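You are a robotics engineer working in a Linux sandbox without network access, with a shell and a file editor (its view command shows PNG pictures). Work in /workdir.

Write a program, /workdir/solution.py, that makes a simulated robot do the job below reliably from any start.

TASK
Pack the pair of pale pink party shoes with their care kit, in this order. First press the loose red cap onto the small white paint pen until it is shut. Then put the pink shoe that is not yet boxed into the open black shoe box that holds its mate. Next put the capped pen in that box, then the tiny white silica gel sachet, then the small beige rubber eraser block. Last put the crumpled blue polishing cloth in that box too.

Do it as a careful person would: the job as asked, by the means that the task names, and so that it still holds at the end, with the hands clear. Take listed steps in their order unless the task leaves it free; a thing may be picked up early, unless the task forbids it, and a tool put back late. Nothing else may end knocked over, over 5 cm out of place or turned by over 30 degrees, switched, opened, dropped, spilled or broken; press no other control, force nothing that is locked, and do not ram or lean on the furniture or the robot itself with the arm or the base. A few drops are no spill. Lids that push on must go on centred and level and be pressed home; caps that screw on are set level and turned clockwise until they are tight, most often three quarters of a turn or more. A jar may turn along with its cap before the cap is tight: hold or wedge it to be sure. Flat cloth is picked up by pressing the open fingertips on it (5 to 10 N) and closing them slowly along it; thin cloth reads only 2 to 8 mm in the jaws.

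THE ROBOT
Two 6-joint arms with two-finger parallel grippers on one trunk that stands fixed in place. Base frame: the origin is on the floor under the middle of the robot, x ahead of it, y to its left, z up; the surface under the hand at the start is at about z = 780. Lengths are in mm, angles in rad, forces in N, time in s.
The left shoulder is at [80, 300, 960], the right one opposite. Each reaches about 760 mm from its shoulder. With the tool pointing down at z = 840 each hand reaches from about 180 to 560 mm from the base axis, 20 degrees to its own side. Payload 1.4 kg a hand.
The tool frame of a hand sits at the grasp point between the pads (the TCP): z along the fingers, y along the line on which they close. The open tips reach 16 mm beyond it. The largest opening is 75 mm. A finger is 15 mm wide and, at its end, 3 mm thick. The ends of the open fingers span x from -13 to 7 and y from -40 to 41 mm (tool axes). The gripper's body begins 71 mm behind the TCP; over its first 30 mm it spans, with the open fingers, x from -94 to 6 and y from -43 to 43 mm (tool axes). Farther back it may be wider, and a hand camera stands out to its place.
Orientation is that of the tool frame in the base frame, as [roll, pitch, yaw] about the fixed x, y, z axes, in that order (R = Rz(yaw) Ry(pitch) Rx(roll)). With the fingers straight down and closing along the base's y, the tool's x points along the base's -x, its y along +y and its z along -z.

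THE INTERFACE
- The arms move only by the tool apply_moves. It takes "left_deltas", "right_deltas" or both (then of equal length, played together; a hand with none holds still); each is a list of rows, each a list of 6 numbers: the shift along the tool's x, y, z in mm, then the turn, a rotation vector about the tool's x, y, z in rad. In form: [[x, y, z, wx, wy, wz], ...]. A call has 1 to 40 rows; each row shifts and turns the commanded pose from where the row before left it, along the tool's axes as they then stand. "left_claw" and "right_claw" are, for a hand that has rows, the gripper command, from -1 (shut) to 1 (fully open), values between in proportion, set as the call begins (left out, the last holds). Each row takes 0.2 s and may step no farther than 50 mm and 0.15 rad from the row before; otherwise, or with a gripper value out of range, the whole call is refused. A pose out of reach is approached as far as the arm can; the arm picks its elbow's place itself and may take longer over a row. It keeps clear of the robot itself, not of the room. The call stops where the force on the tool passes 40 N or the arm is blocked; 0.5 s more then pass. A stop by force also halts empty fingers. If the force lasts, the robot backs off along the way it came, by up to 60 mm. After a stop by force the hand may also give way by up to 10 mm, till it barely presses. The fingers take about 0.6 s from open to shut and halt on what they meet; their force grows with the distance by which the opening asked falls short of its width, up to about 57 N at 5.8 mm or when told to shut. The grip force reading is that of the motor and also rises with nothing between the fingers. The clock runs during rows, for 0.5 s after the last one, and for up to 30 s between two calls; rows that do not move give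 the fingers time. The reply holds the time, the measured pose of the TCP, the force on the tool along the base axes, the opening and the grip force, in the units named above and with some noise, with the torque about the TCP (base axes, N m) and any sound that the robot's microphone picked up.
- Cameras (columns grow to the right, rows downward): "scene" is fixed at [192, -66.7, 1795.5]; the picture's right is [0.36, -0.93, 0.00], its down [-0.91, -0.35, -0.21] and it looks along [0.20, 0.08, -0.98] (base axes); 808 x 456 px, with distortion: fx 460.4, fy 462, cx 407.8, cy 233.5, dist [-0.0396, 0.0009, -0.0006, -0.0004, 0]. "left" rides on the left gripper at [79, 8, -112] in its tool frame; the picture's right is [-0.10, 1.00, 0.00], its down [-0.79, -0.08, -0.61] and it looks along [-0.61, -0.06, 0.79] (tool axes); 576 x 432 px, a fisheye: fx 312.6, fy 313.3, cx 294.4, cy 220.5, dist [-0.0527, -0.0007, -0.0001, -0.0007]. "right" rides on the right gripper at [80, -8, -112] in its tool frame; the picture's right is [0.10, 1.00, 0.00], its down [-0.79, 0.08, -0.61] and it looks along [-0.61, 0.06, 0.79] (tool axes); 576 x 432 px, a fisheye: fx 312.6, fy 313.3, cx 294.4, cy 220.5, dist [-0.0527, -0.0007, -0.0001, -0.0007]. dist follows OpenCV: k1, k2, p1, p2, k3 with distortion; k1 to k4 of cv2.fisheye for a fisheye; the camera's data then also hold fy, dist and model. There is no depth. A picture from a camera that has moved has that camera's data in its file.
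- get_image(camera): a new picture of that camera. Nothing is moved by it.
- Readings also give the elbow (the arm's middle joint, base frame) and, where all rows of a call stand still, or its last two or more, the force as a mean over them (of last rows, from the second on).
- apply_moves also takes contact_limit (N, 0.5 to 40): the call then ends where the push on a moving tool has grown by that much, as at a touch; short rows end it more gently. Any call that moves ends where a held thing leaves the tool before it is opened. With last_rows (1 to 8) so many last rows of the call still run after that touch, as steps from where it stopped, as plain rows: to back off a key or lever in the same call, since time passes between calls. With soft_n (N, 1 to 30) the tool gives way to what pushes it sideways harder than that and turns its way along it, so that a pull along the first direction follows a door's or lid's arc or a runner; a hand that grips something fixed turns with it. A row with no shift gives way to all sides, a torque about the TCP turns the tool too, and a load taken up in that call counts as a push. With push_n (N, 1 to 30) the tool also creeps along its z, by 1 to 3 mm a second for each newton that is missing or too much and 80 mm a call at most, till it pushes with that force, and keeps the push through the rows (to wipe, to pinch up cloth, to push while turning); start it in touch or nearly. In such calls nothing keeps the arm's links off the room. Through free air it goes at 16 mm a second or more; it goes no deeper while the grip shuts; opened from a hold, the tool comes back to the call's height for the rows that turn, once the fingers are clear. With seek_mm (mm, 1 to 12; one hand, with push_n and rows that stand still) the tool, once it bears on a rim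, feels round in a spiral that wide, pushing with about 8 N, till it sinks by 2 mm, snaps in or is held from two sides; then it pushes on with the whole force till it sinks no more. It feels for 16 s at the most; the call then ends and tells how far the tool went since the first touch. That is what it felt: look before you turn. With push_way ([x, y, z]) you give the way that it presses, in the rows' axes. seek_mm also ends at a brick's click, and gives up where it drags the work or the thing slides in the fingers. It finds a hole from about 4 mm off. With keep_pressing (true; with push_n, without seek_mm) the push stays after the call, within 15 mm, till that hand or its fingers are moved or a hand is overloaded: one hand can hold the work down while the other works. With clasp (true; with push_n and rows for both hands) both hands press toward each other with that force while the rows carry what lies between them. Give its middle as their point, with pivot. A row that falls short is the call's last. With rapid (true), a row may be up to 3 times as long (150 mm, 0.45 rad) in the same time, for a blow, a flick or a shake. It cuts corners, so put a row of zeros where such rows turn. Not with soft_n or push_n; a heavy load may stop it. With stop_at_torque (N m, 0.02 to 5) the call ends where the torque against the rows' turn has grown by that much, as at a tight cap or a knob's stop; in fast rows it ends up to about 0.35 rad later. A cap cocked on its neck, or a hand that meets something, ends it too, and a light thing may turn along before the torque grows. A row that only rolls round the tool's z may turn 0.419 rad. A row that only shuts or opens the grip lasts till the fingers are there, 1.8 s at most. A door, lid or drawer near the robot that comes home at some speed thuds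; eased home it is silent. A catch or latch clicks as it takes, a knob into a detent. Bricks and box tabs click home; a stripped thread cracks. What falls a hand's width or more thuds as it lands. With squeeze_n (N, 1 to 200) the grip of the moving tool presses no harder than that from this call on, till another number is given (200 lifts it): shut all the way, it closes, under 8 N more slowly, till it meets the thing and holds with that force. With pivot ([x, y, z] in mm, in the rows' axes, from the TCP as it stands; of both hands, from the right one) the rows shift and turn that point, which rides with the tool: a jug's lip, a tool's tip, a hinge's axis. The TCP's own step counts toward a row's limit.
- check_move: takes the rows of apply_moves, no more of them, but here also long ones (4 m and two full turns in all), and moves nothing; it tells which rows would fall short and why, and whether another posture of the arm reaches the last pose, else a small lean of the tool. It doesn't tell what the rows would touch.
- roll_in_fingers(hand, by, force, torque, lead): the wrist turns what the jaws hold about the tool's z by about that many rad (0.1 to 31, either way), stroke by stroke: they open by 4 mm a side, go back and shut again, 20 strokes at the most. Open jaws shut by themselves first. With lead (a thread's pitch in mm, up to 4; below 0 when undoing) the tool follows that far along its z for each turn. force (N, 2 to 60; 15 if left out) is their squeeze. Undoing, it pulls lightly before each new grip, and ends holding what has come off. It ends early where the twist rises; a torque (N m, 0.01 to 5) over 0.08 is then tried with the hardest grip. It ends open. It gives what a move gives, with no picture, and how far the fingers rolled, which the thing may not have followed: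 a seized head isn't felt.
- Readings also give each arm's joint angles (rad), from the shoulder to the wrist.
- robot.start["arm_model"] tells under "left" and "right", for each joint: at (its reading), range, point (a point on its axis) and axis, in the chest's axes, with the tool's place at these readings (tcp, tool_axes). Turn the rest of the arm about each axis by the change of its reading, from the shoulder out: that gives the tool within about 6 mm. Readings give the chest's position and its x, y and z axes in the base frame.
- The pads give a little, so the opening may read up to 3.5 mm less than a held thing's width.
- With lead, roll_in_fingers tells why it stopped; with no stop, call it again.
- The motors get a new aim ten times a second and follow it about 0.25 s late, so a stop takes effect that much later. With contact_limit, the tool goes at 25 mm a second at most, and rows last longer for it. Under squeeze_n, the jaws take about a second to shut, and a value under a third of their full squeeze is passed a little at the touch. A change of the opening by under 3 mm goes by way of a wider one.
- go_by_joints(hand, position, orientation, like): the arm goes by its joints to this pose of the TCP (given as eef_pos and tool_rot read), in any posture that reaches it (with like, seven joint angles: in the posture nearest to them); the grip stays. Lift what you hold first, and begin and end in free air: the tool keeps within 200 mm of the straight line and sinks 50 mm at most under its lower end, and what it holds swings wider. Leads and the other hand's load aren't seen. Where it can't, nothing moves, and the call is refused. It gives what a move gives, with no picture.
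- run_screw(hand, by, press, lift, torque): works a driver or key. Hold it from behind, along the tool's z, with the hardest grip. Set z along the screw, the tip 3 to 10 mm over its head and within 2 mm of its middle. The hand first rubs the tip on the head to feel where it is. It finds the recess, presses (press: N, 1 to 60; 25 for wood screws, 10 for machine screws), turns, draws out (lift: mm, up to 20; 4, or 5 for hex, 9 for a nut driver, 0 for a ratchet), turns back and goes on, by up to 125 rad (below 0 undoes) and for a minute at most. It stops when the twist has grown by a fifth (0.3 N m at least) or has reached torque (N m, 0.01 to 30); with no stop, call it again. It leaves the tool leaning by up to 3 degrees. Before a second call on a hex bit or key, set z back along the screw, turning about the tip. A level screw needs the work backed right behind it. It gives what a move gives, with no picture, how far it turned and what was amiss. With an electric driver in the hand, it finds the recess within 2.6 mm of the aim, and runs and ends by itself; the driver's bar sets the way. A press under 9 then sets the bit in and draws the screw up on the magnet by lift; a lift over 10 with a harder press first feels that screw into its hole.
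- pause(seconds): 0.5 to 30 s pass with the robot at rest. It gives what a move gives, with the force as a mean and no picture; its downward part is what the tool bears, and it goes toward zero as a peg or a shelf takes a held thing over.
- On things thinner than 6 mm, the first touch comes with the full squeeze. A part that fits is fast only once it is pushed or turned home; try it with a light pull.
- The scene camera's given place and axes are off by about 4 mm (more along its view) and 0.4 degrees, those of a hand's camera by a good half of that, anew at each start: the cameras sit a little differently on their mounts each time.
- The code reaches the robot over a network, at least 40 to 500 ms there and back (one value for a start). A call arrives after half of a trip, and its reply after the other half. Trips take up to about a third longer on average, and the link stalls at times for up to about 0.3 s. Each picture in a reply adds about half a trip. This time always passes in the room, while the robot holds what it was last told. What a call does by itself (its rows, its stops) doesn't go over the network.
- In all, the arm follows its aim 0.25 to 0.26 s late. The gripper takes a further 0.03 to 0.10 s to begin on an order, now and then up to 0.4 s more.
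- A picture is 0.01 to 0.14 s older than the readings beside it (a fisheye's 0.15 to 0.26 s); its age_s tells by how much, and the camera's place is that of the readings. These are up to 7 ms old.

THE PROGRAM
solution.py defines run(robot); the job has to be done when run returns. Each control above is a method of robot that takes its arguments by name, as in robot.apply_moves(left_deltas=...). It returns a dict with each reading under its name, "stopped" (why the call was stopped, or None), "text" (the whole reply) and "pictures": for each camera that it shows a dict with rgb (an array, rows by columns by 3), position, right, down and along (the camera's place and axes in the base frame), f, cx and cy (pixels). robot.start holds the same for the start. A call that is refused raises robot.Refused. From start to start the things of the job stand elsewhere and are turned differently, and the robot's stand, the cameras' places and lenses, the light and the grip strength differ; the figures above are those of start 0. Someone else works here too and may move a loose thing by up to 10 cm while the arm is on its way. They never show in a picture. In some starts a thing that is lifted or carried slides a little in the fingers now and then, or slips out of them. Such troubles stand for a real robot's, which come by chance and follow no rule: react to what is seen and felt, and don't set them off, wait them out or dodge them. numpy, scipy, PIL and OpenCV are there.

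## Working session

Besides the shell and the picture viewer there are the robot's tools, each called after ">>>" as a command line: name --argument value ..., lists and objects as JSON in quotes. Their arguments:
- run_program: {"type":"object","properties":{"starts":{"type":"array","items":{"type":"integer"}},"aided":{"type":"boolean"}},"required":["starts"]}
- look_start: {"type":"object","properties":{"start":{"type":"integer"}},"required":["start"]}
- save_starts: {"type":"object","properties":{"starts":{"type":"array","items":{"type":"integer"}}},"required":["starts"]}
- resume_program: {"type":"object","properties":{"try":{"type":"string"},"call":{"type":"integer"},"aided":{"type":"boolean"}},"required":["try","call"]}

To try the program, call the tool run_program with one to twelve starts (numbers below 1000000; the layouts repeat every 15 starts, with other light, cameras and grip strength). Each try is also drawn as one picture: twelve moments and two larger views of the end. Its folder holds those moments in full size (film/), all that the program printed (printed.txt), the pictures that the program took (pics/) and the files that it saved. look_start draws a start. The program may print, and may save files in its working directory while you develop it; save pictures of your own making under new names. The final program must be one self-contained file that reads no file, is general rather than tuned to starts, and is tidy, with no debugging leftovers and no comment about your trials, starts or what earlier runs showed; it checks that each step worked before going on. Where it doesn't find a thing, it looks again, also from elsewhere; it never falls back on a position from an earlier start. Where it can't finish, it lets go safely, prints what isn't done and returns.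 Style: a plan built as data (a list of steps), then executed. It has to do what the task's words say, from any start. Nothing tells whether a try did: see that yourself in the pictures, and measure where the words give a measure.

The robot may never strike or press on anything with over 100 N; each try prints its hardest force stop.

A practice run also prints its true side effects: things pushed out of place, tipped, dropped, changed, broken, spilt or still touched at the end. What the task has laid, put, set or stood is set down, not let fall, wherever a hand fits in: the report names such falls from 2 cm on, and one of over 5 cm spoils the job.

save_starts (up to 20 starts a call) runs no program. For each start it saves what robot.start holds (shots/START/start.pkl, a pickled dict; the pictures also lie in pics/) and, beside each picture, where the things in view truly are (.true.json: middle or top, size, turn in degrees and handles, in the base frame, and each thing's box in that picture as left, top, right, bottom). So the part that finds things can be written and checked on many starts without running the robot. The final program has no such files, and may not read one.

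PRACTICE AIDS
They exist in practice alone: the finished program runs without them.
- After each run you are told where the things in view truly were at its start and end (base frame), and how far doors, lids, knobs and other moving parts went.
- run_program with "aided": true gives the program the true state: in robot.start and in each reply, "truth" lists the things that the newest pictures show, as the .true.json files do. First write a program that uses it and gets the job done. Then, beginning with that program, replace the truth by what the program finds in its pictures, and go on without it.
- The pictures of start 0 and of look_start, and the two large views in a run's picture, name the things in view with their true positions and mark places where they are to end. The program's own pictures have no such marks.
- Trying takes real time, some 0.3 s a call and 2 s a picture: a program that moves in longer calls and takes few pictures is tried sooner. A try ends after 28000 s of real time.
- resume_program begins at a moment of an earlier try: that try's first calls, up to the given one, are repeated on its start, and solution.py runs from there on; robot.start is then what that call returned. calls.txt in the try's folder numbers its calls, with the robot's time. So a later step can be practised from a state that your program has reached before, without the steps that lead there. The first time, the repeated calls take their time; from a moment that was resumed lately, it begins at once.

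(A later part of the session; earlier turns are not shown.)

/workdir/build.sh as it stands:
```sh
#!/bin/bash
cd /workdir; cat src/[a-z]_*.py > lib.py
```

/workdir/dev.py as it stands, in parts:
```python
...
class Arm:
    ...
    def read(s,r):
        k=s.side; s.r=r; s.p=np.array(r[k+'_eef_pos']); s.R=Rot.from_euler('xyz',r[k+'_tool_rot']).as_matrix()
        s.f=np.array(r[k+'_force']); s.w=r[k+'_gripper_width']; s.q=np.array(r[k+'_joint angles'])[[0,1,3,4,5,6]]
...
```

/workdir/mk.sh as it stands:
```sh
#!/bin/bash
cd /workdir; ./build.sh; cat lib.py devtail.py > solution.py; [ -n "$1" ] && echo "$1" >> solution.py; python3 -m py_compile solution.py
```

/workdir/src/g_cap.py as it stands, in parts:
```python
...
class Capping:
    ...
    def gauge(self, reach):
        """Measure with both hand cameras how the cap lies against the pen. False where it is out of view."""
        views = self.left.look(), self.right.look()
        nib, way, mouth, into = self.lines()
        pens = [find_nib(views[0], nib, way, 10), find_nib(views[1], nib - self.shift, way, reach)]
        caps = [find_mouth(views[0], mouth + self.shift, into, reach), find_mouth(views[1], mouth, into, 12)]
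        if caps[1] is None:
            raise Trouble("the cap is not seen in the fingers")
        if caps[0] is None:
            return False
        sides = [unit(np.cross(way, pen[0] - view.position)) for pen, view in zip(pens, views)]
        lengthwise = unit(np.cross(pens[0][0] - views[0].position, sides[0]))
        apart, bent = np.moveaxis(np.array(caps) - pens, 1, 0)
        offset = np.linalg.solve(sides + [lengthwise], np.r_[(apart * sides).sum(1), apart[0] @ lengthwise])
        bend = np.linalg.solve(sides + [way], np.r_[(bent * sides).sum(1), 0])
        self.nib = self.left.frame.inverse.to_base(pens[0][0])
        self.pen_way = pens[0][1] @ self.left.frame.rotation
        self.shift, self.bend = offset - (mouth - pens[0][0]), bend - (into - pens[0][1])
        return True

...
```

>>> run_program --starts '[0,1,2,3]' --aided true

```text
start 0: the program ran to its end; ended at 175 s after 79 calls; force stops 0; side effects: none; picture: runs/016_start0/film.png
truly, at the start (base frame, mm): paint pen middle [345.0, 188.0, 786.0], turned -88.0 degrees; right party shoe middle [340.0, -188.0, 834.0], turned 95.0 degrees; open shoe box top [411.0, -7.0, 783.0], turned -92.0 degrees; silica gel sachet middle [542.0, 241.0, 781.0], turned 73.0 degrees; crepe eraser middle [508.0, 179.0, 788.0], turned -18.0 degrees; polishing cloth middle [700.0, -157.0, 788.0], its own corners [[702.0, -78.0, 803.0], [617.0, -189.0, 781.0], [664.0, -202.0, 791.0], [763.0, -151.0, 799.0]], 94% lying open; shoe brush middle [372.0, -328.0, 796.0], turned 20.0 degrees; pink right shoe ankle chain middle [387.0, -215.0, 827.0], turned to 0.0 degrees (shut -70.0, open 70.0); worn insole middle [398.0, -363.0, 790.0], its own corners [[316.0, -345.0, 793.0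], [298.0, -389.0, 790.0], [489.0, -353.0, 791.0], [494.0, -335.0, 786.0]], 100% lying open; short end of the ankle strap middle [441.0, -189.0, 865.0]; ankle strap middle [404.0, -161.0, 841.0]; suede brush middle [464.0, -386.0, 790.0], turned 16.0 degrees; foam half insole middle [503.0, -246.0, 784.0], its own corners [[454.0, -213.0, 784.0], [434.0, -250.0, 784.0], [555.0, -281.0, 784.0], [569.0, -243.0, 784.0]], 100% lying open; pen cap middle [310.0, 171.0, 796.0], turned -90.0 degrees; hollow toe form middle [286.0, -193.0, 801.0], turned 95.0 degrees; shoe box lid middle [382.0, -514.0, 850.0], turned -95.0 degrees
truly, at the end (base frame, mm): paint pen middle [342.0, 187.0, 787.0], turned -89.0 degrees; right party shoe middle [340.0, -188.0, 834.0], turned 95.0 degrees; open shoe box top [411.0, -7.0, 783.0], turned -92.0 degrees; silica gel sachet middle [542.0, 241.0, 781.0], turned 73.0 degrees; crepe eraser middle [508.0, 179.0, 788.0], turned -18.0 degrees; polishing cloth middle [700.0, -157.0, 788.0], its own corners [[702.0, -78.0, 803.0], [617.0, -189.0, 781.0], [664.0, -202.0, 791.0], [763.0, -151.0, 799.0]], 94% lying open; lid of the front GOLD EU 36 box middle [339.0, 552.0, 938.0], turned -89.0 degrees; shoe box lid middle [382.0, -514.0, 850.0], turned -95.0 degrees; shoe box middle [339.0, 552.0, 910.0], turned -89.0 degrees; shoe box lid middle [335.0, 548.0, 850.0], turned -92.0 degrees; worn insole middle [398.0, -363.0, 790.0], its own corners [[316.0, -345.0, 793.0], [298.0, -389.0, 790.0], [489.0, -353.0, 791.0], [494.0, -335.0, 786.0]], 100% lying open; shoe box middle [382.0, -514.0, 822.0], turned -95.0 degrees; shoe brush middle [372.0, -328.0, 796.0], turned 20.0 degrees; shoe box middle [335.0, 548.0, 822.0], turned -92.0 degrees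; pink right shoe ankle chain middle [387.0, -215.0, 827.0], turned to 0.0 degrees (shut -70.0, open 70.0); suede brush middle [464.0, -386.0, 790.0], turned 16.0 degrees
truly, parts that move: pink right shoe ankle chain turns from -70 (shut) to 70 (open) degrees: 0 at the start, 0 to 0 on the way, 0 at the end; pink left shoe ankle chain turns from -70 (shut) to 70 (open) degrees: 0 at the start, 0 to 0 on the way, 0 at the end
Done: press the cap onto the pen

start 1: the program ran to its end; ended at 120 s after 63 calls; force stops 0; side effects: none; picture: runs/016_start1/film.png
truly, at the start (base frame, mm): paint pen middle [345.0, 138.0, 786.0], turned -88.0 degrees; right party shoe middle [365.0, -221.0, 834.0], turned -103.0 degrees; open shoe box top [411.0, -57.0, 783.0], turned -92.0 degrees; silica gel sachet middle [495.0, 233.0, 781.0], turned -103.0 degrees; crepe eraser middle [462.0, 158.0, 788.0], turned -18.0 degrees; polishing cloth middle [700.0, -207.0, 788.0], its own corners [[702.0, -128.0, 803.0], [617.0, -239.0, 781.0], [664.0, -252.0, 791.0], [763.0, -201.0, 799.0]], 94% lying open; shoe brush middle [372.0, -378.0, 796.0], turned 20.0 degrees; hollow toe form middle [417.0, -233.0, 801.0], turned -103.0 degrees; ankle strap middle [295.0, -227.0, 841.0]; pink right shoe ankle chain middle [328.0, -181.0, 827.0], turned to 0.0 degrees (shut -70.0, open 70.0); foam half insole middle [503.0, -296.0, 784.0], its own corners [[454.0, -263.0, 784.0], [434.0, -300.0, 784.0], [555.0, -331.0, 784.0], [569.0, -293.0, 784.0]], 100% lying open; worn insole middle [398.0, -413.0, 790.0], its own corners [[316.0, -395.0, 793.0], [298.0, -439.0, 790.0], [489.0, -403.0, 791.0], [494.0, -385.0, 786.0]], 100% lying open; short end of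 the ankle strap middle [270.0, -186.0, 866.0]; suede brush middle [464.0, -436.0, 790.0], turned 16.0 degrees; pink left shoe ankle chain middle [355.0, -119.0, 831.0], turned to 0.0 degrees (shut -70.0, open 70.0); ankle strap middle [336.0, -109.0, 847.0]
truly, at the end (base frame, mm): paint pen middle [345.0, 138.0, 787.0], turned -147.0 degrees; right party shoe middle [365.0, -221.0, 834.0], turned -103.0 degrees; open shoe box top [411.0, -57.0, 783.0], turned -92.0 degrees; silica gel sachet middle [495.0, 233.0, 781.0], turned -103.0 degrees; crepe eraser middle [462.0, 158.0, 788.0], turned -18.0 degrees; polishing cloth middle [700.0, -207.0, 788.0], its own corners [[702.0, -128.0, 803.0], [617.0, -239.0, 781.0], [664.0, -252.0, 791.0], [763.0, -201.0, 799.0]], 94% lying open; lid of the front GOLD EU 36 box middle [339.0, 502.0, 938.0], turned -89.0 degrees; shoe box middle [339.0, 502.0, 910.0], turned -89.0 degrees; shoe box lid middle [335.0, 498.0, 850.0], turned -92.0 degrees; shoe box middle [335.0, 498.0, 822.0], turned -92.0 degrees; shoe box lid middle [382.0, -564.0, 850.0], turned -95.0 degrees; worn insole middle [398.0, -413.0, 790.0], its own corners [[316.0, -395.0, 793.0], [298.0, -439.0, 790.0], [489.0, -403.0, 791.0], [494.0, -385.0, 786.0]], 100% lying open; ankle strap middle [295.0, -227.0, 841.0]; shoe brush middle [372.0, -378.0, 796.0], turned 20.0 degrees; short end of the ankle strap middle [270.0, -186.0, 866.0]; shoe box middle [382.0, -564.0, 822.0], turned -95.0 degrees
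truly, parts that move: pink right shoe ankle chain turns from -70 (shut) to 70 (open) degrees: 0 at the start, 0 to 0 on the way, 0 at the end; pink left shoe ankle chain turns from -70 (shut) to 70 (open) degrees: 0 at the start, 0 to 0 on the way, 0 at the end
Done: press the cap onto the pen

start 2: the program ran to its end; ended at 130 s after 60 calls; force stops 0; side effects: none; picture: runs/016_start2/film.png
truly, at the start (base frame, mm): paint pen middle [395.0, 138.0, 786.0], turned -88.0 degrees; right party shoe middle [415.0, -221.0, 834.0], turned -103.0 degrees; open shoe box top [461.0, -57.0, 783.0], turned -92.0 degrees; silica gel sachet middle [571.0, 245.0, 781.0], turned 101.0 degrees; crepe eraser middle [559.0, 140.0, 788.0], turned 178.0 degrees; polishing cloth middle [750.0, -207.0, 788.0], its own corners [[752.0, -128.0, 803.0], [667.0, -239.0, 781.0], [714.0, -252.0, 791.0], [813.0, -201.0, 799.0]], 94% lying open; ankle strap middle [345.0, -227.0, 841.0]; shoe brush middle [422.0, -378.0, 796.0], turned 20.0 degrees; hollow toe form middle [467.0, -233.0, 801.0], turned -103.0 degrees; pink right shoe ankle chain middle [378.0, -181.0, 827.0], turned to 0.0 degrees (shut -70.0, open 70.0); short end of the ankle strap middle [320.0, -186.0, 866.0]; worn insole middle [448.0, -413.0, 790.0], its own corners [[366.0, -395.0, 793.0], [348.0, -439.0, 790.0], [539.0, -403.0, 791.0], [544.0, -385.0, 786.0]], 100% lying open; foam half insole middle [553.0, -296.0, 784.0], its own corners [[504.0, -263.0, 784.0], [484.0, -300.0, 784.0], [605.0, -331.0, 784.0], [619.0, -293.0, 784.0]], 100% lying open; pink left shoe ankle chain middle [405.0, -119.0, 831.0], turned to 0.0 degrees (shut -70.0, open 70.0); ankle strap middle [386.0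, -109.0, 847.0]; shoe box lid middle [385.0, 498.0, 850.0], turned -92.0 degrees
truly, at the end (base frame, mm): paint pen middle [396.0, 142.0, 787.0], turned 100.0 degrees; right party shoe middle [415.0, -221.0, 834.0], turned -103.0 degrees; open shoe box top [461.0, -57.0, 783.0], turned -92.0 degrees; silica gel sachet middle [571.0, 245.0, 781.0], turned 101.0 degrees; crepe eraser middle [559.0, 140.0, 788.0], turned 178.0 degrees; polishing cloth middle [750.0, -207.0, 788.0], its own corners [[752.0, -128.0, 803.0], [667.0, -239.0, 781.0], [714.0, -252.0, 791.0], [813.0, -201.0, 799.0]], 94% lying open; lid of the front GOLD EU 36 box middle [389.0, 502.0, 938.0], turned -89.0 degrees; shoe box middle [389.0, 502.0, 910.0], turned -89.0 degrees; shoe box lid middle [385.0, 498.0, 850.0], turned -92.0 degrees; ankle strap middle [345.0, -227.0, 841.0]; short end of the ankle strap middle [320.0, -186.0, 866.0]; shoe box middle [385.0, 498.0, 822.0], turned -92.0 degrees; worn insole middle [448.0, -413.0, 790.0], its own corners [[366.0, -395.0, 793.0], [348.0, -439.0, 790.0], [539.0, -403.0, 791.0], [544.0, -385.0, 786.0]], 100% lying open; shoe box lid middle [432.0, -564.0, 850.0], turned -95.0 degrees; shoe brush middle [422.0, -378.0, 796.0], turned 20.0 degrees; pink right shoe ankle chain middle [378.0, -181.0, 827.0], turned to 0.0 degrees (shut -70.0, open 70.0)
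truly, parts that move: pink right shoe ankle chain turns from -70 (shut) to 70 (open) degrees: 0 at the start, 0 to 0 on the way, 0 at the end; pink left shoe ankle chain turns from -70 (shut) to 70 (open) degrees: 0 at the start, 0 to 0 on the way, 0 at the end
Done: press the cap onto the pen

start 3: the program ran to its end; ended at 123 s after 66 calls; force stops 0; side effects: none; picture: runs/016_start3/film.png
truly, at the start (base frame, mm): paint pen middle [345.0, 138.0, 786.0], turned -88.0 degrees; right party shoe middle [340.0, -239.0, 834.0], turned 89.0 degrees; open shoe box top [411.0, -57.0, 783.0], turned -92.0 degrees; silica gel sachet middle [571.0, 179.0, 781.0], turned -51.0 degrees; crepe eraser middle [521.0, 106.0, 788.0], turned -49.0 degrees; polishing cloth middle [700.0, -207.0, 788.0], its own corners [[702.0, -128.0, 803.0], [617.0, -239.0, 781.0], [664.0, -252.0, 791.0], [763.0, -201.0, 799.0]], 94% lying open; short end of the ankle strap middle [440.0, -253.0, 866.0]; pink right shoe ankle chain middle [384.0, -271.0, 827.0], turned to 0.0 degrees (shut -70.0, open 70.0); ankle strap middle [407.0, -218.0, 841.0]; shoe brush middle [372.0, -378.0, 796.0], turned 20.0 degrees; foam half insole middle [503.0, -296.0, 784.0], its own corners [[454.0, -263.0, 784.0], [434.0, -300.0, 784.0], [555.0, -331.0, 784.0], [569.0, -293.0, 784.0]], 100% lying open; worn insole middle [398.0, -413.0, 790.0], its own corners [[316.0, -395.0, 793.0], [298.0, -439.0, 790.0], [489.0, -403.0, 791.0], [494.0, -385.0, 786.0]], 100% lying open; hollow toe form middle [286.0, -238.0, 801.0], turned 89.0 degrees; suede brush middle [464.0, -436.0, 790.0], turned 16.0 degrees; pink left shoe ankle chain middle [355.0, -119.0, 831.0], turned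 to 0.0 degrees (shut -70.0, open 70.0); ankle strap middle [336.0, -109.0, 847.0]
truly, at the end (base frame, mm): paint pen middle [344.0, 139.0, 787.0], turned -89.0 degrees; right party shoe middle [340.0, -239.0, 834.0], turned 89.0 degrees; open shoe box top [411.0, -57.0, 783.0], turned -92.0 degrees; silica gel sachet middle [571.0, 179.0, 781.0], turned -51.0 degrees; crepe eraser middle [521.0, 106.0, 788.0], turned -49.0 degrees; polishing cloth middle [700.0, -207.0, 788.0], its own corners [[702.0, -128.0, 803.0], [617.0, -239.0, 781.0], [664.0, -252.0, 791.0], [763.0, -201.0, 799.0]], 94% lying open; lid of the front GOLD EU 36 box middle [339.0, 502.0, 938.0], turned -89.0 degrees; shoe box middle [339.0, 502.0, 910.0], turned -89.0 degrees; shoe box lid middle [335.0, 498.0, 850.0], turned -92.0 degrees; shoe box middle [335.0, 498.0, 822.0], turned -92.0 degrees; shoe box lid middle [382.0, -564.0, 850.0], turned -95.0 degrees; worn insole middle [398.0, -413.0, 790.0], its own corners [[316.0, -395.0, 793.0], [298.0, -439.0, 790.0], [489.0, -403.0, 791.0], [494.0, -385.0, 786.0]], 100% lying open; pink right shoe ankle chain middle [384.0, -271.0, 827.0], turned to 0.0 degrees (shut -70.0, open 70.0); shoe brush middle [372.0, -378.0, 796.0], turned 20.0 degrees; short end of the ankle strap middle [440.0, -253.0, 866.0]; hollow toe form middle [286.0, -238.0, 801.0], turned 89.0 degrees
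truly, parts that move: pink right shoe ankle chain turns from -70 (shut) to 70 (open) degrees: 0 at the start, 0 to 0 on the way, 0 at the end; pink left shoe ankle chain turns from -70 (shut) to 70 (open) degrees: 0 at the start, 0 to 0 on the way, 0 at the end
Done: press the cap onto the pen
```

```bash
cd /workdir; ls -d runs/016*; for d in runs/016*; do stat -c '%y' $d/log.txt; done
```

```text
runs/016_start0
runs/016_start1
runs/016_start2
runs/016_start3
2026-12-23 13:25:00.313191098 +0000
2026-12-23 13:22:06.449198906 +0000
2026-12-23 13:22:14.797198531 +0000
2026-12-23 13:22:17.413198414 +0000
```

```bash
cd /workdir; for s in 0 1; do echo == $s; sed -n '18,$p' runs/016_start$s/log.txt | grep -v "place \|set_f" | cut -c1-150; done
```

```text
== 0
  16  34.9 confirm (304 198 0d s0.88) -> (304 196 0d s0.83)
  18  43.1       T cap [314 172 796 -89   1] 
  20  46.3       T cap [313 169 818 -89   1] 
  20  46.3 move r [305.1 187.6 836.9] lag [  0.2  -3.5 -11. ] [-1.   0.5 -0. ] w 12.8
  21  51.2       T cap [ 331  -85  990 -136    0] 
  21  51.2 choose_grip pen left Grip(turn=180, lean=0, width=(8, 15), cost=0.0, back=0.0)
  23  55.2 calibrate l True [353.5 181.3 956.5] [-3.1 10.5 -0. ] [-0.5  1.5 -4.4]
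  26  60.7 confirm (344 197 -178d s0.72) -> (342 198 -178d s0.99)
  28  64.6 confirm (342 198 -178d s0.99) -> (341 197 -178d s1.01)
  30  70.1 move l [343.8 196.5 795.6] lag [ 2.8 -0.8  8.6] [-0.2 -0.6  0.1] w 38.9
  33  78.1       T pen [338 188 817 -96  89] 
  33  78.1 move l [337.8 198.4 826.3] lag [-3.2  1.1 -4.7] [0.1 0.6 0.1] w 11.2
  34  84.8       T pen [339 186 887 -86  55] 
  36  92.1       T cap [332  45 979 169  51] 
  37  94.4       T cap [327  87 942 170  51] 
  37  94.4 move r [322.9  96.5 951.9] lag [-2.  -4.2 -1.5] [-0.6  0.6  0.1] w 12.8
  39  94.4 gauge False gap 34.3 aside 5.0 swing 0.9 shift [0. 0. 0.] nib [48.9  0.1  8.9]
  40  97.1       T cap [327  97 934 170  51] 
  40  97.1 move r [323.3 106.7 944. ] lag [-1.6 -4.4 -1.6] [-0.5  0.6  0.2] w 12.8
  42  97.1 gauge False gap 21.3 aside 5.2 swing 0.9 shift [0. 0. 0.] nib [48.9  0.1  8.9]
  43 100.2       T cap [328 108 926 170  51] 
  43 100.2 move r [323.9 117.2 936.6] lag [-1.  -4.3 -1.2] [-0.6  0.6  0.1] w 12.8
  45 100.2 gauge True gap 20.1 aside 19.9 swing 3.8 shift [ -8.8 -17.5  -2.4] nib [49.8  0.1  8.8]
  46 105.4       T cap [339 128 931 172  54] 
  48 105.4 gauge True gap 9.4 aside 2.9 swing 2.8 shift [-10.5 -19.    0. ] nib [49.6  0.1  8.9]
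  49 110.3       T cap [340 131 925 170  53] 
  51 110.3 gauge True gap 3.9 aside 1.8 swing 0.3 shift [-10.9 -18.5  -0.7] nib [49.5  0.2  8.9]
  52 115.4       T cap [340 133 928 170  53] 
  54 115.4 gauge True gap 4.4 aside 2.8 swing 1.0 shift [-10.6 -18.7  -0.5] nib [49.3  0.1  8.9]
  55 120.6       T cap [341 131 925 170  52] 
  57 120.6 gauge True gap 4.0 aside 1.6 swing 0.9 shift [-10.5 -18.8  -0.8] nib [49.4  0.1  8.9]
  60 125.9 gauge True gap 5.8 aside 1.6 swing 1.6 shift [-10.6 -19.1  -0.8] nib [49.6  0.1  8.9]
  63 131.1 gauge True gap 3.9 aside 0.4 swing 1.1 shift [-10.8 -18.8  -0.8] nib [49.3  0.3  8.9]
  64 134.6       T cap [341 142 918 170  54] 
  64 134.6 move r [336.6 151.5 930. ] lag [ 0.3 -4.5 -0.4] [-0.7  0.4  0.3] w 12.8
  65 135.9 bear gap -9.8 aside 1.6 swing 1.2
  66 139.9       T pen [337 182 891 -86  52] 
  66 139.9       T cap [338 146 918 170  54] 
  66 139.9 bear gap -18.5 aside 1.1 swing 2.7
  66 139.9 slide_on True gap -18.5 aside 1.1 swing 2.7 shift [-10.8 -18.8  -0.8] nib [49.3  0.3  8.9]
  67 143.2       T pen [336 179 893 -87  51] 
  67 143.2    !! apply_moves None ['heard: snap']
  67 143.2 bear gap -27.1 aside 5.0 swing 3.6
  68 145.7 bear gap -20.3 aside 1.0 swing 3.3
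  68 145.7 press True gap -20.3 aside 1.0 swing 3.3 shift [-10.8 -18.8  -0.8] nib [49.3  0.3  8.9]
  69 147.6       T cap [337 147 918 171  51] 
  70 150.1 move r [337.8 111.3 965.4] lag [ 2.4  3.2 -1.7] [ 0.2 -0.1 -0.4] w 44.8
  72 162.1       T pen [342 186 811 -89  90] 
  72 162.1       T cap [301 184 811  92  90] 
  73 164.2       T pen [342 186 787 -89  90] 
  73 164.2       T cap [302 184 787  92  90] 
  73 164.2 move l [342.7 196.6 796.6] lag [ 1.7 -0.7  3.6] [-0.3 -0.4  0.4] w 11.2
  74 164.2 release pen [339.9 196.3 781. ]
  76 169.2 move l [338.3 198.2 836.8] lag [-2.7  0.9 -3.8] [0.2 1.  0. ] w 21.1
  79 174.1 survey (407 2 -2d s1.00) ['(401 -35 -10d s0.65)'] {'capped pen': '(340 196 -178d s0.97)', 'shoe': '(332 -179 -175d s0.69)', 'sachet': '(540
  79 174.1 >> Done: press the cap onto the pen
== 1
  16  29.5 confirm (308 122 0d s0.96) -> (306 124 0d s0.89)
  20  36.9       T cap [309 118 819 -89   2] 
  20  36.9 move r [305.2 115.4 836.6] lag [ -2.2  -3.5 -11.3] [-0.7  0.7 -0.2] w 12.8
  21  40.5       T cap [ 332  -68  986 -137    0] 
  21  40.5 choose_grip pen left Grip(turn=180, lean=0, width=(8, 15), cost=0.0, back=0.0)
  23  44.6 calibrate l True [345.7 110.3 957.4] [-7.1 -1.7 -0.1] [-1.7 -0.9  2. ]
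  26  49.1 confirm (343 140 -178d s0.78) -> (340 138 -178d s0.99)
  28  52.0 confirm (340 138 -178d s0.99) -> (339 137 -178d s0.99)
  30  56.4 move l [341.6 136.4 796.1] lag [ 2.8 -0.8  9.1] [-0.2 -0.4 -0.2] w 39.2
  31  60.5       T pen [345 141 786  92  90] 
  33  63.3       T pen [339 143 814  98  89] 
  33  63.3 move l [335.8 141.  824.2] lag [-3.   3.8 -6.8] [ 0.8  0.4 -0.4] w 11.2
  34  68.9       T pen [ 335  193  888 -114   53] 
  35  71.3       T pen [ 335  193  885 -114   53] 
  36  75.5       T cap [328  61 977 168  51] 
  37  77.4       T cap [322 106 945 169  51] 
  37  77.4 move r [321.3 100.  950.5] lag [-2.8 -3.8 -0.8] [-0.4  0.7  0.3] w 12.8
  39  77.4 gauge False gap 35.4 aside 2.9 swing 0.8 shift [0. 0. 0.] nib [48.9 -0.2  9.6]
  40  79.0       T cap [323 117 936 169  51] 
  40  79.0 move r [321.7 110.3 941.9] lag [-2.4 -3.9 -1.6] [-0.2  0.4  0.2] w 12.8
  42  79.0 gauge True gap 26.8 aside 14.0 swing 3.7 shift [-9.9 -7.2  0.7] nib [50.2 -0.9  9.5]
  43  82.9       T cap [337 135 929 172  52] 
  45  82.9 gauge True gap 10.5 aside 0.7 swing 1.1 shift [ -9.9 -10.1   2.7] nib [50.1 -1.   9.5]
  46  86.7       T cap [337 139 924 172  53] 
  48  86.7 gauge True gap 4.2 aside 0.3 swing 1.9 shift [-9.9 -9.9  2.9] nib [50.  -1.   9.5]
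  49  89.0       T cap [337 150 916 172  53] 
  49  89.0 move r [335.9 144.7 922.2] lag [-1.6 -4.  -0.8] [-0.6  0.4  0.2] w 12.8
  50  90.1       T pen [ 335  189  890 -113   51] 
  50  90.1       T cap [336 154 917 172  54] 
  50  90.1 bear gap -19.7 aside 0.7 swing 3.5
  50  90.1 slide_on True gap -19.7 aside 0.7 swing 3.5 shift [-9.9 -9.9  2.9] nib [50.  -1.   9.5]
  51  93.1    !! apply_moves None ['heard: snap']
  51  93.1 bear gap -25.8 aside 2.7 swing 4.6
  52  95.3 bear gap -20.8 aside 0.4 swing 3.9
  52  95.3 press True gap -20.8 aside 0.4 swing 3.9 shift [-9.9 -9.9  2.9] nib [50.  -1.   9.5]
  53  96.6       T cap [335 156 917 170  50] 
  54  98.8 move r [336.6 104.3 958. ] lag [ 0.6  1.8 -2.4] [-0.  -0.  -0.3] w 44.8
  56 109.4       T pen [343 137 812  94  90] 
  56 109.4       T cap [303 134 811  93  90] 
  57 111.2       T pen [345 137 788  93  90] 
  57 111.2       T cap [304 134 788  93  90] 
  57 111.2 move l [341.8 135.3 797.7] lag [ 3.  -1.9  4.7] [-0.2 -0.4  0.3] w 11.2
  58 111.2 release pen [339.  135.1 781.6]
  59 113.5       T pen [ 345  138  787 -147   90] 
  60 115.6 move l [336.  138.7 836.1] lag [-2.8  1.5 -5.3] [0.4 0.8 0.1] w 21.2
  63 120.1 survey (405 -57 -2d s1.14) ['(401 -93 -8d s0.63)'] {'capped pen': '(341 139 -178d s0.98)', 'shoe': '(362 -224 -11d s0.65)', 'sachet': '(493
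  63 120.1 >> Done: press the cap onto the pen
```

```bash
cd /workdir; for s in 2 3; do echo == $s; grep "gauge\|bear\|slide\|press\|!!\|calib\|confirm" runs/016_start$s/log.txt | cut -c1-130; done; ls runs/016_start[0-3]/*.pkl
```

```text
== 2
  11  20.1 calibrate r True [ 419.4 -214.1  956.2] [10.2  2.8  0.2] [ 1.7 -0.8 -2.9]
  14  28.8 confirm (374 128 0d s1.03) -> (364 141 0d s0.93)
  16  32.2 confirm (364 141 0d s0.93) -> (362 142 0d s0.89)
  23  49.0 calibrate l True [438.  121.4 951.2] [ 8.9  7.6 -5.8] [ 2.8 -0.2  0.8]
  26  54.6 confirm (409 145 -178d s0.74) -> (408 142 -178d s1.00)
  28  58.0 confirm (408 142 -178d s1.00) -> (406 141 -178d s1.01)
  39  83.7 gauge True gap 22.4 aside 18.7 swing 3.4 shift [ -6.8   2.8 -20.6] nib [45.6  3.3  5.8]
  42  88.4 gauge True gap 8.8 aside 2.5 swing 1.2 shift [ -7.8   1.1 -17.5] nib [45.4  3.4  5.8]
  45  92.8 gauge True gap 4.5 aside 1.1 swing 1.1 shift [ -7.5   1.2 -17.9] nib [45.4  3.1  5.8]
  47  97.1 bear gap -17.7 aside 1.2 swing 1.6
  47  97.1 slide_on True gap -17.7 aside 1.2 swing 1.6 shift [ -7.5   1.2 -17.9] nib [45.4  3.1  5.8]
  48 100.2    !! apply_moves None ['heard: snap']
  48 100.2 bear gap -28.6 aside 3.4 swing 4.1
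  49 102.6 bear gap -21.0 aside 1.1 swing 2.5
  49 102.6 press True gap -21.0 aside 1.1 swing 2.5 shift [ -7.5   1.2 -17.9] nib [45.4  3.1  5.8]
  60 129.2 >> Done: press the cap onto the pen
== 3
  11  17.8 calibrate r True [ 349.5 -204.2  955.7] [-0.1 10.7  0.8] [-1.6 -1.   0.2]
  14  26.3 confirm (313 128 0d s0.98) -> (312 136 0d s0.94)
  16  29.2 confirm (312 136 0d s0.94) -> (311 137 0d s0.85)
  23  46.0 calibrate l True [357.4 120.4 953.1] [-1.7  3.7 -0.3] [-2.8 -0.8  1.3]
  26  50.5 confirm (347 146 -177d s0.78) -> (346 144 -178d s1.00)
  28  53.5 confirm (346 144 -178d s1.00) -> (345 144 -178d s1.00)
  39  76.7 gauge False gap 33.2 aside 6.7 swing 0.3 shift [0. 0. 0.] nib [47.3 -0.1  9.7]
  42  78.3 gauge True gap 27.8 aside 18.5 swing 12.3 shift [ -7.8 -12.3  -1.9] nib [49.2  0.1  9.7]
  45  82.2 gauge True gap 8.2 aside 1.2 swing 14.1 shift [ -8.9 -13.2  -0.2] nib [49.1  0.1  9.7]
  48  86.3 gauge True gap 6.4 aside 2.3 swing 2.7 shift [ -7.3 -14.4   0.8] nib [48.9  0.9  9.7]
  51  90.2 gauge True gap 5.6 aside 0.6 swing 3.1 shift [ -7.3 -14.7   0.7] nib [48.9  1.1  9.8]
  53  93.4 bear gap -17.8 aside 0.6 swing 4.8
  53  93.4 slide_on True gap -17.8 aside 0.6 swing 4.8 shift [ -7.3 -14.7   0.7] nib [48.9  1.1  9.8]
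  54  96.4    !! apply_moves None ['heard: snap']
  54  96.4 bear gap -26.1 aside 2.9 swing 6.3
  55  98.5 bear gap -20.3 aside 0.9 swing 5.7
  55  98.5 press True gap -20.3 aside 0.9 swing 5.7 shift [ -7.3 -14.7   0.7] nib [48.9  1.1  9.8]
  66 122.8 >> Done: press the cap onto the pen
runs/016_start0/ck009.pkl
runs/016_start0/ck020.pkl
runs/016_start0/ck033.pkl
runs/016_start0/ck079.pkl
runs/016_start1/ck009.pkl
runs/016_start1/ck020.pkl
runs/016_start1/ck033.pkl
runs/016_start1/ck063.pkl
runs/016_start2/ck009.pkl
runs/016_start2/ck020.pkl
runs/016_start2/ck033.pkl
runs/016_start2/ck060.pkl
runs/016_start3/ck009.pkl
runs/016_start3/ck020.pkl
runs/016_start3/ck033.pkl
runs/016_start3/ck066.pkl
```

```bash
cd /workdir; python3 - <<'EOF'
def sub(f,a,b,c=1):
    s=open(f).read(); assert a in s,(f,a); open(f,'w').write(s.replace(a,b,c))
sub('src/g_cap.py','''        self.shift, self.bend = offset - (mouth - pens[0][0]), bend - (into - pens[0][1])
''','''        self.shift = offset - (mouth - pens[0][0])
        if offset @ way < 18:  # from farther off, too little of the cap is in the picture
            self.bend = bend - (into - pens[0][1])
''')
EOF
./mk.sh "STEPS=range(6); TRIES=2"
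```

```text
(no output)
```

>>> run_program --starts '[2,4,5,6,7]' --aided true

```text
start 2: the program ran to its end; ended at 397 s after 181 calls; force stops 1, the hardest at 40 N; side effects: none; picture: runs/017_start2/film.png
truly, at the start (base frame, mm): paint pen middle [395.0, 138.0, 786.0], turned -88.0 degrees; right party shoe middle [415.0, -221.0, 834.0], turned -103.0 degrees; open shoe box top [461.0, -57.0, 783.0], turned -92.0 degrees; silica gel sachet middle [571.0, 245.0, 781.0], turned 101.0 degrees; crepe eraser middle [559.0, 140.0, 788.0], turned 178.0 degrees; polishing cloth middle [750.0, -207.0, 788.0], its own corners [[752.0, -128.0, 803.0], [667.0, -239.0, 781.0], [714.0, -252.0, 791.0], [813.0, -201.0, 799.0]], 94% lying open; ankle strap middle [345.0, -227.0, 841.0]; shoe brush middle [422.0, -378.0, 796.0], turned 20.0 degrees; hollow toe form middle [467.0, -233.0, 801.0], turned -103.0 degrees; pink right shoe ankle chain middle [378.0, -181.0, 827.0], turned to 0.0 degrees (shut -70.0, open 70.0); short end of the ankle strap middle [320.0, -186.0, 866.0]; worn insole middle [448.0, -413.0, 790.0], its own corners [[366.0, -395.0, 793.0], [348.0, -439.0, 790.0], [539.0, -403.0, 791.0], [544.0, -385.0, 786.0]], 100% lying open; foam half insole middle [553.0, -296.0, 784.0], its own corners [[504.0, -263.0, 784.0], [484.0, -300.0, 784.0], [605.0, -331.0, 784.0], [619.0, -293.0, 784.0]], 100% lying open; pink left shoe ankle chain middle [405.0, -119.0, 831.0], turned to 0.0 degrees (shut -70.0, open 70.0); ankle strap middle [386.0, -109.0, 847.0]; shoe box lid middle [385.0, 498.0, 850.0], turned -92.0 degrees
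truly, at the end (base frame, mm): paint pen middle [457.0, -41.0, 809.0], turned -11.0 degrees; right party shoe middle [458.0, -15.0, 841.0], turned -91.0 degrees; open shoe box top [460.0, -55.0, 783.0], turned -92.0 degrees; silica gel sachet middle [559.0, -51.0, 796.0], turned -22.0 degrees; crepe eraser middle [564.0, 198.0, 788.0], turned 172.0 degrees; polishing cloth middle [750.0, -207.0, 788.0], its own corners [[752.0, -128.0, 803.0], [667.0, -238.0, 781.0], [715.0, -252.0, 790.0], [813.0, -201.0, 799.0]], 94% lying open; lid of the front GOLD EU 36 box middle [390.0, 502.0, 938.0], turned -89.0 degrees; shoe box middle [389.0, 502.0, 910.0], turned -89.0 degrees; shoe box lid middle [385.0, 498.0, 850.0], turned -92.0 degrees; shoe box middle [385.0, 498.0, 822.0], turned -92.0 degrees; worn insole middle [448.0, -413.0, 790.0], its own corners [[366.0, -395.0, 793.0], [348.0, -439.0, 790.0], [539.0, -403.0, 791.0], [544.0, -385.0, 786.0]], 100% lying open; shoe box lid middle [432.0, -564.0, 850.0], turned -95.0 degrees; shoe brush middle [422.0, -378.0, 796.0], turned 20.0 degrees; shoe box middle [432.0, -564.0, 822.0], turned -95.0 degrees; ankle strap middle [383.0, -114.0, 847.0]; suede brush middle [514.0, -436.0, 790.0], turned 16.0 degrees
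truly, parts that move: pink right shoe ankle chain turns from -70 (shut) to 70 (open) degrees: 0 at the start, -70 to 0 on the way, -6.5 at the end; pink left shoe ankle chain turns from -70 (shut) to 70 (open) degrees: 0 at the start, 0 to 0.7 on the way, 0.7 at the end
Done: press the cap onto the pen
Done: put the shoe into the box
Done: put the pen into the box
Done: put the sachet into the box
put the eraser into the box: the eraser is not where it was seen
put the eraser into the box: the eraser is not in the fingers, which read 0.0 mm
FAILED: put the eraser into the box
put the cloth into the box: the fingers met something above the cloth
put the cloth into the box: the cloth is not where it was seen
FAILED: put the cloth into the box

start 4: the program ran to its end; ended at 440 s after 194 calls; force stops 0; side effects: none; picture: runs/017_start4/film.png
truly, at the start (base frame, mm): paint pen middle [345.0, 138.0, 786.0], turned -88.0 degrees; right party shoe middle [379.0, -220.0, 834.0], turned -98.0 degrees; open shoe box top [411.0, -57.0, 783.0], turned -92.0 degrees; silica gel sachet middle [512.0, 283.0, 781.0], turned -104.0 degrees; crepe eraser middle [487.0, 166.0, 788.0], turned -4.0 degrees; polishing cloth middle [700.0, -207.0, 788.0], its own corners [[702.0, -128.0, 803.0], [617.0, -239.0, 781.0], [664.0, -252.0, 791.0], [763.0, -201.0, 799.0]], 94% lying open; shoe brush middle [372.0, -378.0, 796.0], turned 20.0 degrees; hollow toe form middle [432.0, -227.0, 801.0], turned -98.0 degrees; pink right shoe ankle chain middle [338.0, -184.0, 827.0], turned to 0.0 degrees (shut -70.0, open 70.0); foam half insole middle [503.0, -296.0, 784.0], its own corners [[454.0, -263.0, 784.0], [434.0, -300.0, 784.0], [555.0, -331.0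, 784.0], [569.0, -293.0, 784.0]], 100% lying open; worn insole middle [398.0, -413.0, 790.0], its own corners [[316.0, -395.0, 793.0], [298.0, -439.0, 790.0], [489.0, -403.0, 791.0], [494.0, -385.0, 786.0]], 100% lying open; ankle strap middle [279.0, -230.0, 823.0]; short end of the ankle strap middle [281.0, -194.0, 866.0]; suede brush middle [464.0, -436.0, 790.0], turned 16.0 degrees; pink left shoe ankle chain middle [355.0, -119.0, 831.0], turned to 0.0 degrees (shut -70.0, open 70.0); ankle strap middle [336.0, -109.0, 847.0]
truly, at the end (base frame, mm): paint pen middle [540.0, -51.0, 791.0], turned 178.0 degrees; right party shoe middle [395.0, -15.0, 845.0], turned -89.0 degrees; open shoe box top [411.0, -56.0, 783.0], turned -92.0 degrees; silica gel sachet middle [512.0, -40.0, 797.0], turned 131.0 degrees; crepe eraser middle [411.0, -94.0, 821.0], turned -104.0 degrees; polishing cloth middle [511.0, -32.0, 816.0], its own corners [[469.0, -45.0, 820.0], [473.0, -89.0, 818.0], [512.0, -62.0, 823.0], [531.0, 15.0, 788.0]], 47% lying open; lid of the front GOLD EU 36 box middle [339.0, 502.0, 938.0], turned -89.0 degrees; shoe box middle [339.0, 502.0, 910.0], turned -89.0 degrees; shoe box lid middle [335.0, 498.0, 850.0], turned -92.0 degrees; shoe box middle [335.0, 498.0, 822.0], turned -92.0 degrees; worn insole middle [398.0, -413.0, 790.0], its own corners [[316.0, -395.0, 793.0], [298.0, -439.0, 790.0], [489.0, -403.0, 791.0], [494.0, -385.0, 786.0]], 100% lying open; shoe box lid middle [382.0, -564.0, 850.0], turned -95.0 degrees; shoe brush middle [372.0, -378.0, 796.0], turned 20.0 degrees; shoe box middle [382.0, -564.0, 822.0], turned -95.0 degrees; suede brush middle [464.0, -436.0, 790.0], turned 16.0 degrees; ankle strap middle [335.0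, -110.0, 847.0]
truly, parts that move: pink right shoe ankle chain turns from -70 (shut) to 70 (open) degrees: 0 at the start, -70 to 2 on the way, 0.2 at the end; pink left shoe ankle chain turns from -70 (shut) to 70 (open) degrees: 0 at the start, -0.4 to 3.7 on the way, 3.7 at the end; lighter button slides from 0 (shut) to 4 (open) mm: -0 at the start, -0 to -0 on the way, -0 at the end
Done: press the cap onto the pen
put the shoe into the box: the shoe in the box is not seen
put the shoe into the box: the shoe in the box is not seen
FAILED: put the shoe into the box
Done: put the pen into the box
Done: put the sachet into the box
Done: put the eraser into the box
Done: put the cloth into the box

start 5: the program ran to its end; ended at 481 s after 199 calls; force stops 0; side effects: none; picture: runs/017_start5/film.png
truly, at the start (base frame, mm): paint pen middle [345.0, 188.0, 786.0], turned -88.0 degrees; right party shoe middle [350.0, -193.0, 834.0], turned 92.0 degrees; open shoe box top [411.0, -7.0, 783.0], turned -92.0 degrees; silica gel sachet middle [573.0, 326.0, 781.0], turned -2.0 degrees; crepe eraser middle [447.0, 190.0, 788.0], turned 50.0 degrees; polishing cloth middle [700.0, -157.0, 788.0], its own corners [[702.0, -78.0, 803.0], [617.0, -189.0, 781.0], [664.0, -202.0, 791.0], [763.0, -151.0, 799.0]], 94% lying open; shoe brush middle [372.0, -328.0, 796.0], turned 20.0 degrees; pink right shoe ankle chain middle [395.0, -222.0, 827.0], turned to 0.0 degrees (shut -70.0, open 70.0); short end of the ankle strap middle [450.0, -202.0, 865.0]; worn insole middle [398.0, -363.0, 790.0], its own corners [[316.0, -345.0, 793.0], [298.0, -389.0, 790.0], [489.0, -353.0, 791.0], [494.0, -335.0, 786.0]], 100% lying open; ankle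 strap middle [416.0, -169.0, 841.0]; suede brush middle [464.0, -386.0, 790.0], turned 16.0 degrees; foam half insole middle [503.0, -246.0, 784.0], its own corners [[454.0, -213.0, 784.0], [434.0, -250.0, 784.0], [555.0, -281.0, 784.0], [569.0, -243.0, 784.0]], 100% lying open; hollow toe form middle [296.0, -195.0, 801.0], turned 92.0 degrees; pen cap middle [310.0, 171.0, 796.0], turned -90.0 degrees; shoe box lid middle [382.0, -514.0, 850.0], turned -95.0 degrees
truly, at the end (base frame, mm): paint pen middle [398.0, 13.0, 815.0], turned 177.0 degrees; right party shoe middle [403.0, 27.0, 842.0], turned 88.0 degrees; open shoe box top [412.0, -5.0, 783.0], turned -91.0 degrees; silica gel sachet middle [312.0, 65.0, 806.0], turned 5.0 degrees; crepe eraser middle [389.0, 36.0, 831.0], turned -89.0 degrees; polishing cloth middle [431.0, -40.0, 829.0], its own corners [[414.0, 11.0, 827.0], [411.0, 17.0, 824.0], [426.0, -27.0, 838.0], [419.0, -86.0, 808.0]], 42% lying open; lid of the front GOLD EU 36 box middle [339.0, 552.0, 938.0], turned -89.0 degrees; shoe box middle [339.0, 552.0, 910.0], turned -89.0 degrees; shoe box lid middle [335.0, 548.0, 850.0], turned -92.0 degrees; shoe box lid middle [382.0, -514.0, 850.0], turned -95.0 degrees; worn insole middle [398.0, -363.0, 790.0], its own corners [[316.0, -345.0, 793.0], [298.0, -389.0, 790.0], [489.0, -353.0, 791.0], [494.0, -335.0, 786.0]], 100% lying open; shoe brush middle [372.0, -328.0, 796.0], turned 20.0 degrees; shoe box middle [335.0, 548.0, 822.0], turned -92.0 degrees; shoe box middle [382.0, -514.0, 822.0], turned -95.0 degrees; suede brush middle [464.0, -386.0, 790.0], turned 16.0 degrees; foam half insole middle [503.0, -246.0, 784.0], its own corners [[454.0, -213.0, 784.0], [434.0, -250.0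, 784.0], [555.0, -281.0, 784.0], [569.0, -243.0, 784.0]], 100% lying open
truly, parts that move: pink right shoe ankle chain turns from -70 (shut) to 70 (open) degrees: 0 at the start, -70 to 11.2 on the way, -45.4 at the end; pink left shoe ankle chain turns from -70 (shut) to 70 (open) degrees: 0 at the start, -2.3 to 1.7 on the way, -2.3 at the end; lighter button slides from 0 (shut) to 4 (open) mm: -0 at the start, -0 to -0 on the way, -0 at the end
Done: press the cap onto the pen
put the shoe into the box: the shoe in the box is not seen
put the shoe into the box: the shoe in the box is not seen
FAILED: put the shoe into the box
Done: put the pen into the box
Done: put the sachet into the box
put the eraser into the box: the eraser is not where it was seen
put the eraser into the box: the eraser is not where it was seen
FAILED: put the eraser into the box
Done: put the cloth into the box

start 6: the program ran to its end; ended at 474 s after 209 calls; force stops 0; side effects: crepe eraser was let fall 2 cm into its place; picture: runs/017_start6/film.png
truly, at the start (base frame, mm): paint pen middle [345.0, 138.0, 786.0], turned -88.0 degrees; right party shoe middle [399.0, -249.0, 836.0], turned 88.0 degrees; open shoe box top [411.0, -57.0, 783.0], turned -92.0 degrees; silica gel sachet middle [328.0, 201.0, 781.0], turned 96.0 degrees; crepe eraser middle [378.0, 83.0, 788.0], turned 160.0 degrees; polishing cloth middle [700.0, -207.0, 788.0], its own corners [[702.0, -128.0, 803.0], [617.0, -239.0, 781.0], [664.0, -252.0, 791.0], [763.0, -201.0, 799.0]], 94% lying open; pink right shoe ankle chain middle [444.0, -281.0, 831.0], turned to 0.0 degrees (shut -70.0, open 70.0); short end of the ankle strap middle [499.0, -263.0, 871.0]; shoe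 brush middle [372.0, -379.0, 796.0], turned 19.0 degrees; hollow toe form middle [346.0, -247.0, 801.0], turned 88.0 degrees; ankle strap middle [501.0, -233.0, 827.0]; worn insole middle [398.0, -413.0, 790.0], its own corners [[316.0, -395.0, 793.0], [298.0, -439.0, 790.0], [489.0, -403.0, 791.0], [494.0, -385.0, 786.0]], 100% lying open; foam half insole middle [523.0, -295.0, 784.0], its own corners [[474.0, -261.0, 783.0], [454.0, -299.0, 784.0], [575.0, -330.0, 784.0], [589.0, -292.0, 784.0]], 100% lying open; suede brush middle [464.0, -436.0, 790.0], turned 16.0 degrees; pink left shoe ankle chain middle [355.0, -119.0, 831.0], turned to 0.0 degrees (shut -70.0, open 70.0); ankle strap middle [336.0, -109.0, 847.0]
truly, at the end (base frame, mm): paint pen middle [402.0, -49.0, 812.0], turned 164.0 degrees; right party shoe middle [407.0, -37.0, 841.0], turned 87.0 degrees; open shoe box top [411.0, -58.0, 783.0], turned -92.0 degrees; silica gel sachet middle [327.0, 149.0, 781.0], turned 79.0 degrees; crepe eraser middle [326.0, -62.0, 811.0], turned -17.0 degrees; polishing cloth middle [413.0, -86.0, 826.0], its own corners [[477.0, -67.0, 853.0], [381.0, -13.0, 821.0], [383.0, -54.0, 828.0], [427.0, -141.0, 817.0]], 74% lying open; lid of the front GOLD EU 36 box middle [339.0, 502.0, 938.0], turned -89.0 degrees; shoe box middle [339.0, 502.0, 910.0], turned -89.0 degrees; shoe box lid middle [335.0, 498.0, 850.0], turned -92.0 degrees; shoe box middle [335.0, 498.0, 822.0], turned -92.0 degrees; worn insole middle [398.0, -414.0, 790.0], its own corners [[316.0, -395.0, 793.0], [297.0, -439.0, 790.0], [489.0, -403.0, 791.0], [493.0, -386.0, 786.0]], 100% lying open; shoe brush middle [372.0, -379.0, 796.0], turned 19.0 degrees; shoe box lid middle [382.0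, -564.0, 850.0], turned -95.0 degrees; shoe box middle [382.0, -564.0, 822.0], turned -95.0 degrees; suede brush middle [464.0, -436.0, 790.0], turned 16.0 degrees; ankle strap middle [334.0, -124.0, 846.0]
truly, parts that move: pink right shoe ankle chain turns from -70 (shut) to 70 (open) degrees: 0 at the start, -70 to 66.4 on the way, 16.7 at the end; pink left shoe ankle chain turns from -70 (shut) to 70 (open) degrees: 0 at the start, -0.2 to 1.4 on the way, -0 at the end
Done: press the cap onto the pen
put the shoe into the box: the shoe in the box is not seen
put the shoe into the box: the shoe in the box is not seen
FAILED: put the shoe into the box
Done: put the pen into the box
put the sachet into the box: the sachet is not where it was seen
put the sachet into the box: the sachet met something high in the box
FAILED: put the sachet into the box
Done: put the eraser into the box
Done: put the cloth into the box

start 7: the program ran to its end; ended at 428 s after 193 calls; force stops 0; side effects: blue cloth is still touched; picture: runs/017_start7/film.png
truly, at the start (base frame, mm): paint pen middle [345.0, 138.0, 786.0], turned -88.0 degrees; right party shoe middle [369.0, -230.0, 834.0], turned 82.0 degrees; open shoe box top [411.0, -57.0, 783.0], turned -92.0 degrees; silica gel sachet middle [383.0, 185.0, 781.0], turned 132.0 degrees; crepe eraser middle [478.0, 100.0, 788.0], turned -18.0 degrees; polishing cloth middle [700.0, -207.0, 788.0], its own corners [[702.0, -128.0, 803.0], [617.0, -239.0, 781.0], [664.0, -252.0, 791.0], [763.0, -201.0, 799.0]], 94% lying open; pink right shoe ankle chain middle [410.0, -266.0, 827.0], turned to 0.0 degrees (shut -70.0, open 70.0); short end of the ankle strap middle [467.0, -256.0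, 865.0]; ankle strap middle [440.0, -215.0, 840.0]; shoe brush middle [372.0, -378.0, 796.0], turned 20.0 degrees; foam half insole middle [503.0, -296.0, 784.0], its own corners [[454.0, -263.0, 784.0], [434.0, -300.0, 784.0], [555.0, -331.0, 784.0], [569.0, -293.0, 784.0]], 100% lying open; hollow toe form middle [316.0, -222.0, 801.0], turned 82.0 degrees; worn insole middle [398.0, -413.0, 790.0], its own corners [[316.0, -395.0, 793.0], [298.0, -439.0, 790.0], [489.0, -403.0, 791.0], [494.0, -385.0, 786.0]], 100% lying open; suede brush middle [464.0, -436.0, 790.0], turned 16.0 degrees; pink left shoe ankle chain middle [355.0, -119.0, 831.0], turned to 0.0 degrees (shut -70.0, open 70.0); ankle strap middle [336.0, -109.0, 847.0]
truly, at the end (base frame, mm): paint pen middle [401.0, -40.0, 816.0], turned -6.0 degrees; right party shoe middle [406.0, -34.0, 842.0], turned 86.0 degrees; open shoe box top [411.0, -58.0, 783.0], turned -92.0 degrees; silica gel sachet middle [317.0, -6.0, 807.0], turned 23.0 degrees; crepe eraser middle [448.0, -7.0, 836.0], turned -92.0 degrees; polishing cloth middle [420.0, -93.0, 829.0], its own corners [[418.0, -49.0, 835.0], [385.0, -43.0, 815.0], [403.0, -85.0, 833.0], [440.0, -114.0, 827.0]], 36% lying open; hollow toe form middle [460.0, -107.0, 806.0], turned -98.0 degrees; tissue plug middle [438.0, -103.0, 799.0]; pink right shoe ankle chain middle [448.0, -68.0, 834.0], turned to 4.9 degrees (shut -70.0, open 70.0); pink left shoe ankle chain middle [358.0, -124.0, 831.0], turned to -2.3 degrees (shut -70.0, open 70.0); left party shoe middle [406.0, -99.0, 838.0], turned -98.0 degrees; short end of the ankle strap middle [508.0, -53.0, 869.0]; shoe box middle [411.0, -58.0, 822.0], turned -92.0 degrees; ankle strap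 middle [338.0, -113.0, 847.0]; tissue paper middle [394.0, -55.0, 789.0], its own corners [[285.0, 30.0, 802.0], [276.0, -132.0, 784.0], [538.0, -144.0, 789.0], [445.0, 25.0, 822.0]], 94% lying open; ankle strap middle [500.0, -17.0, 831.0]
truly, parts that move: pink right shoe ankle chain turns from -70 (shut) to 70 (open) degrees: 0 at the start, -70 to 16.8 on the way, 4.9 at the end; pink left shoe ankle chain turns from -70 (shut) to 70 (open) degrees: 0 at the start, -3 to 1.5 on the way, -2.3 at the end
Done: press the cap onto the pen
put the shoe into the box: the shoe in the box is not seen
put the shoe into the box: the shoe in the box is not seen
FAILED: put the shoe into the box
Done: put the pen into the box
Done: put the sachet into the box
Done: put the eraser into the box
put the cloth into the box: the cloth is not where it was seen
put the cloth into the box: the cloth is not where it was seen
FAILED: put the cloth into the box
```

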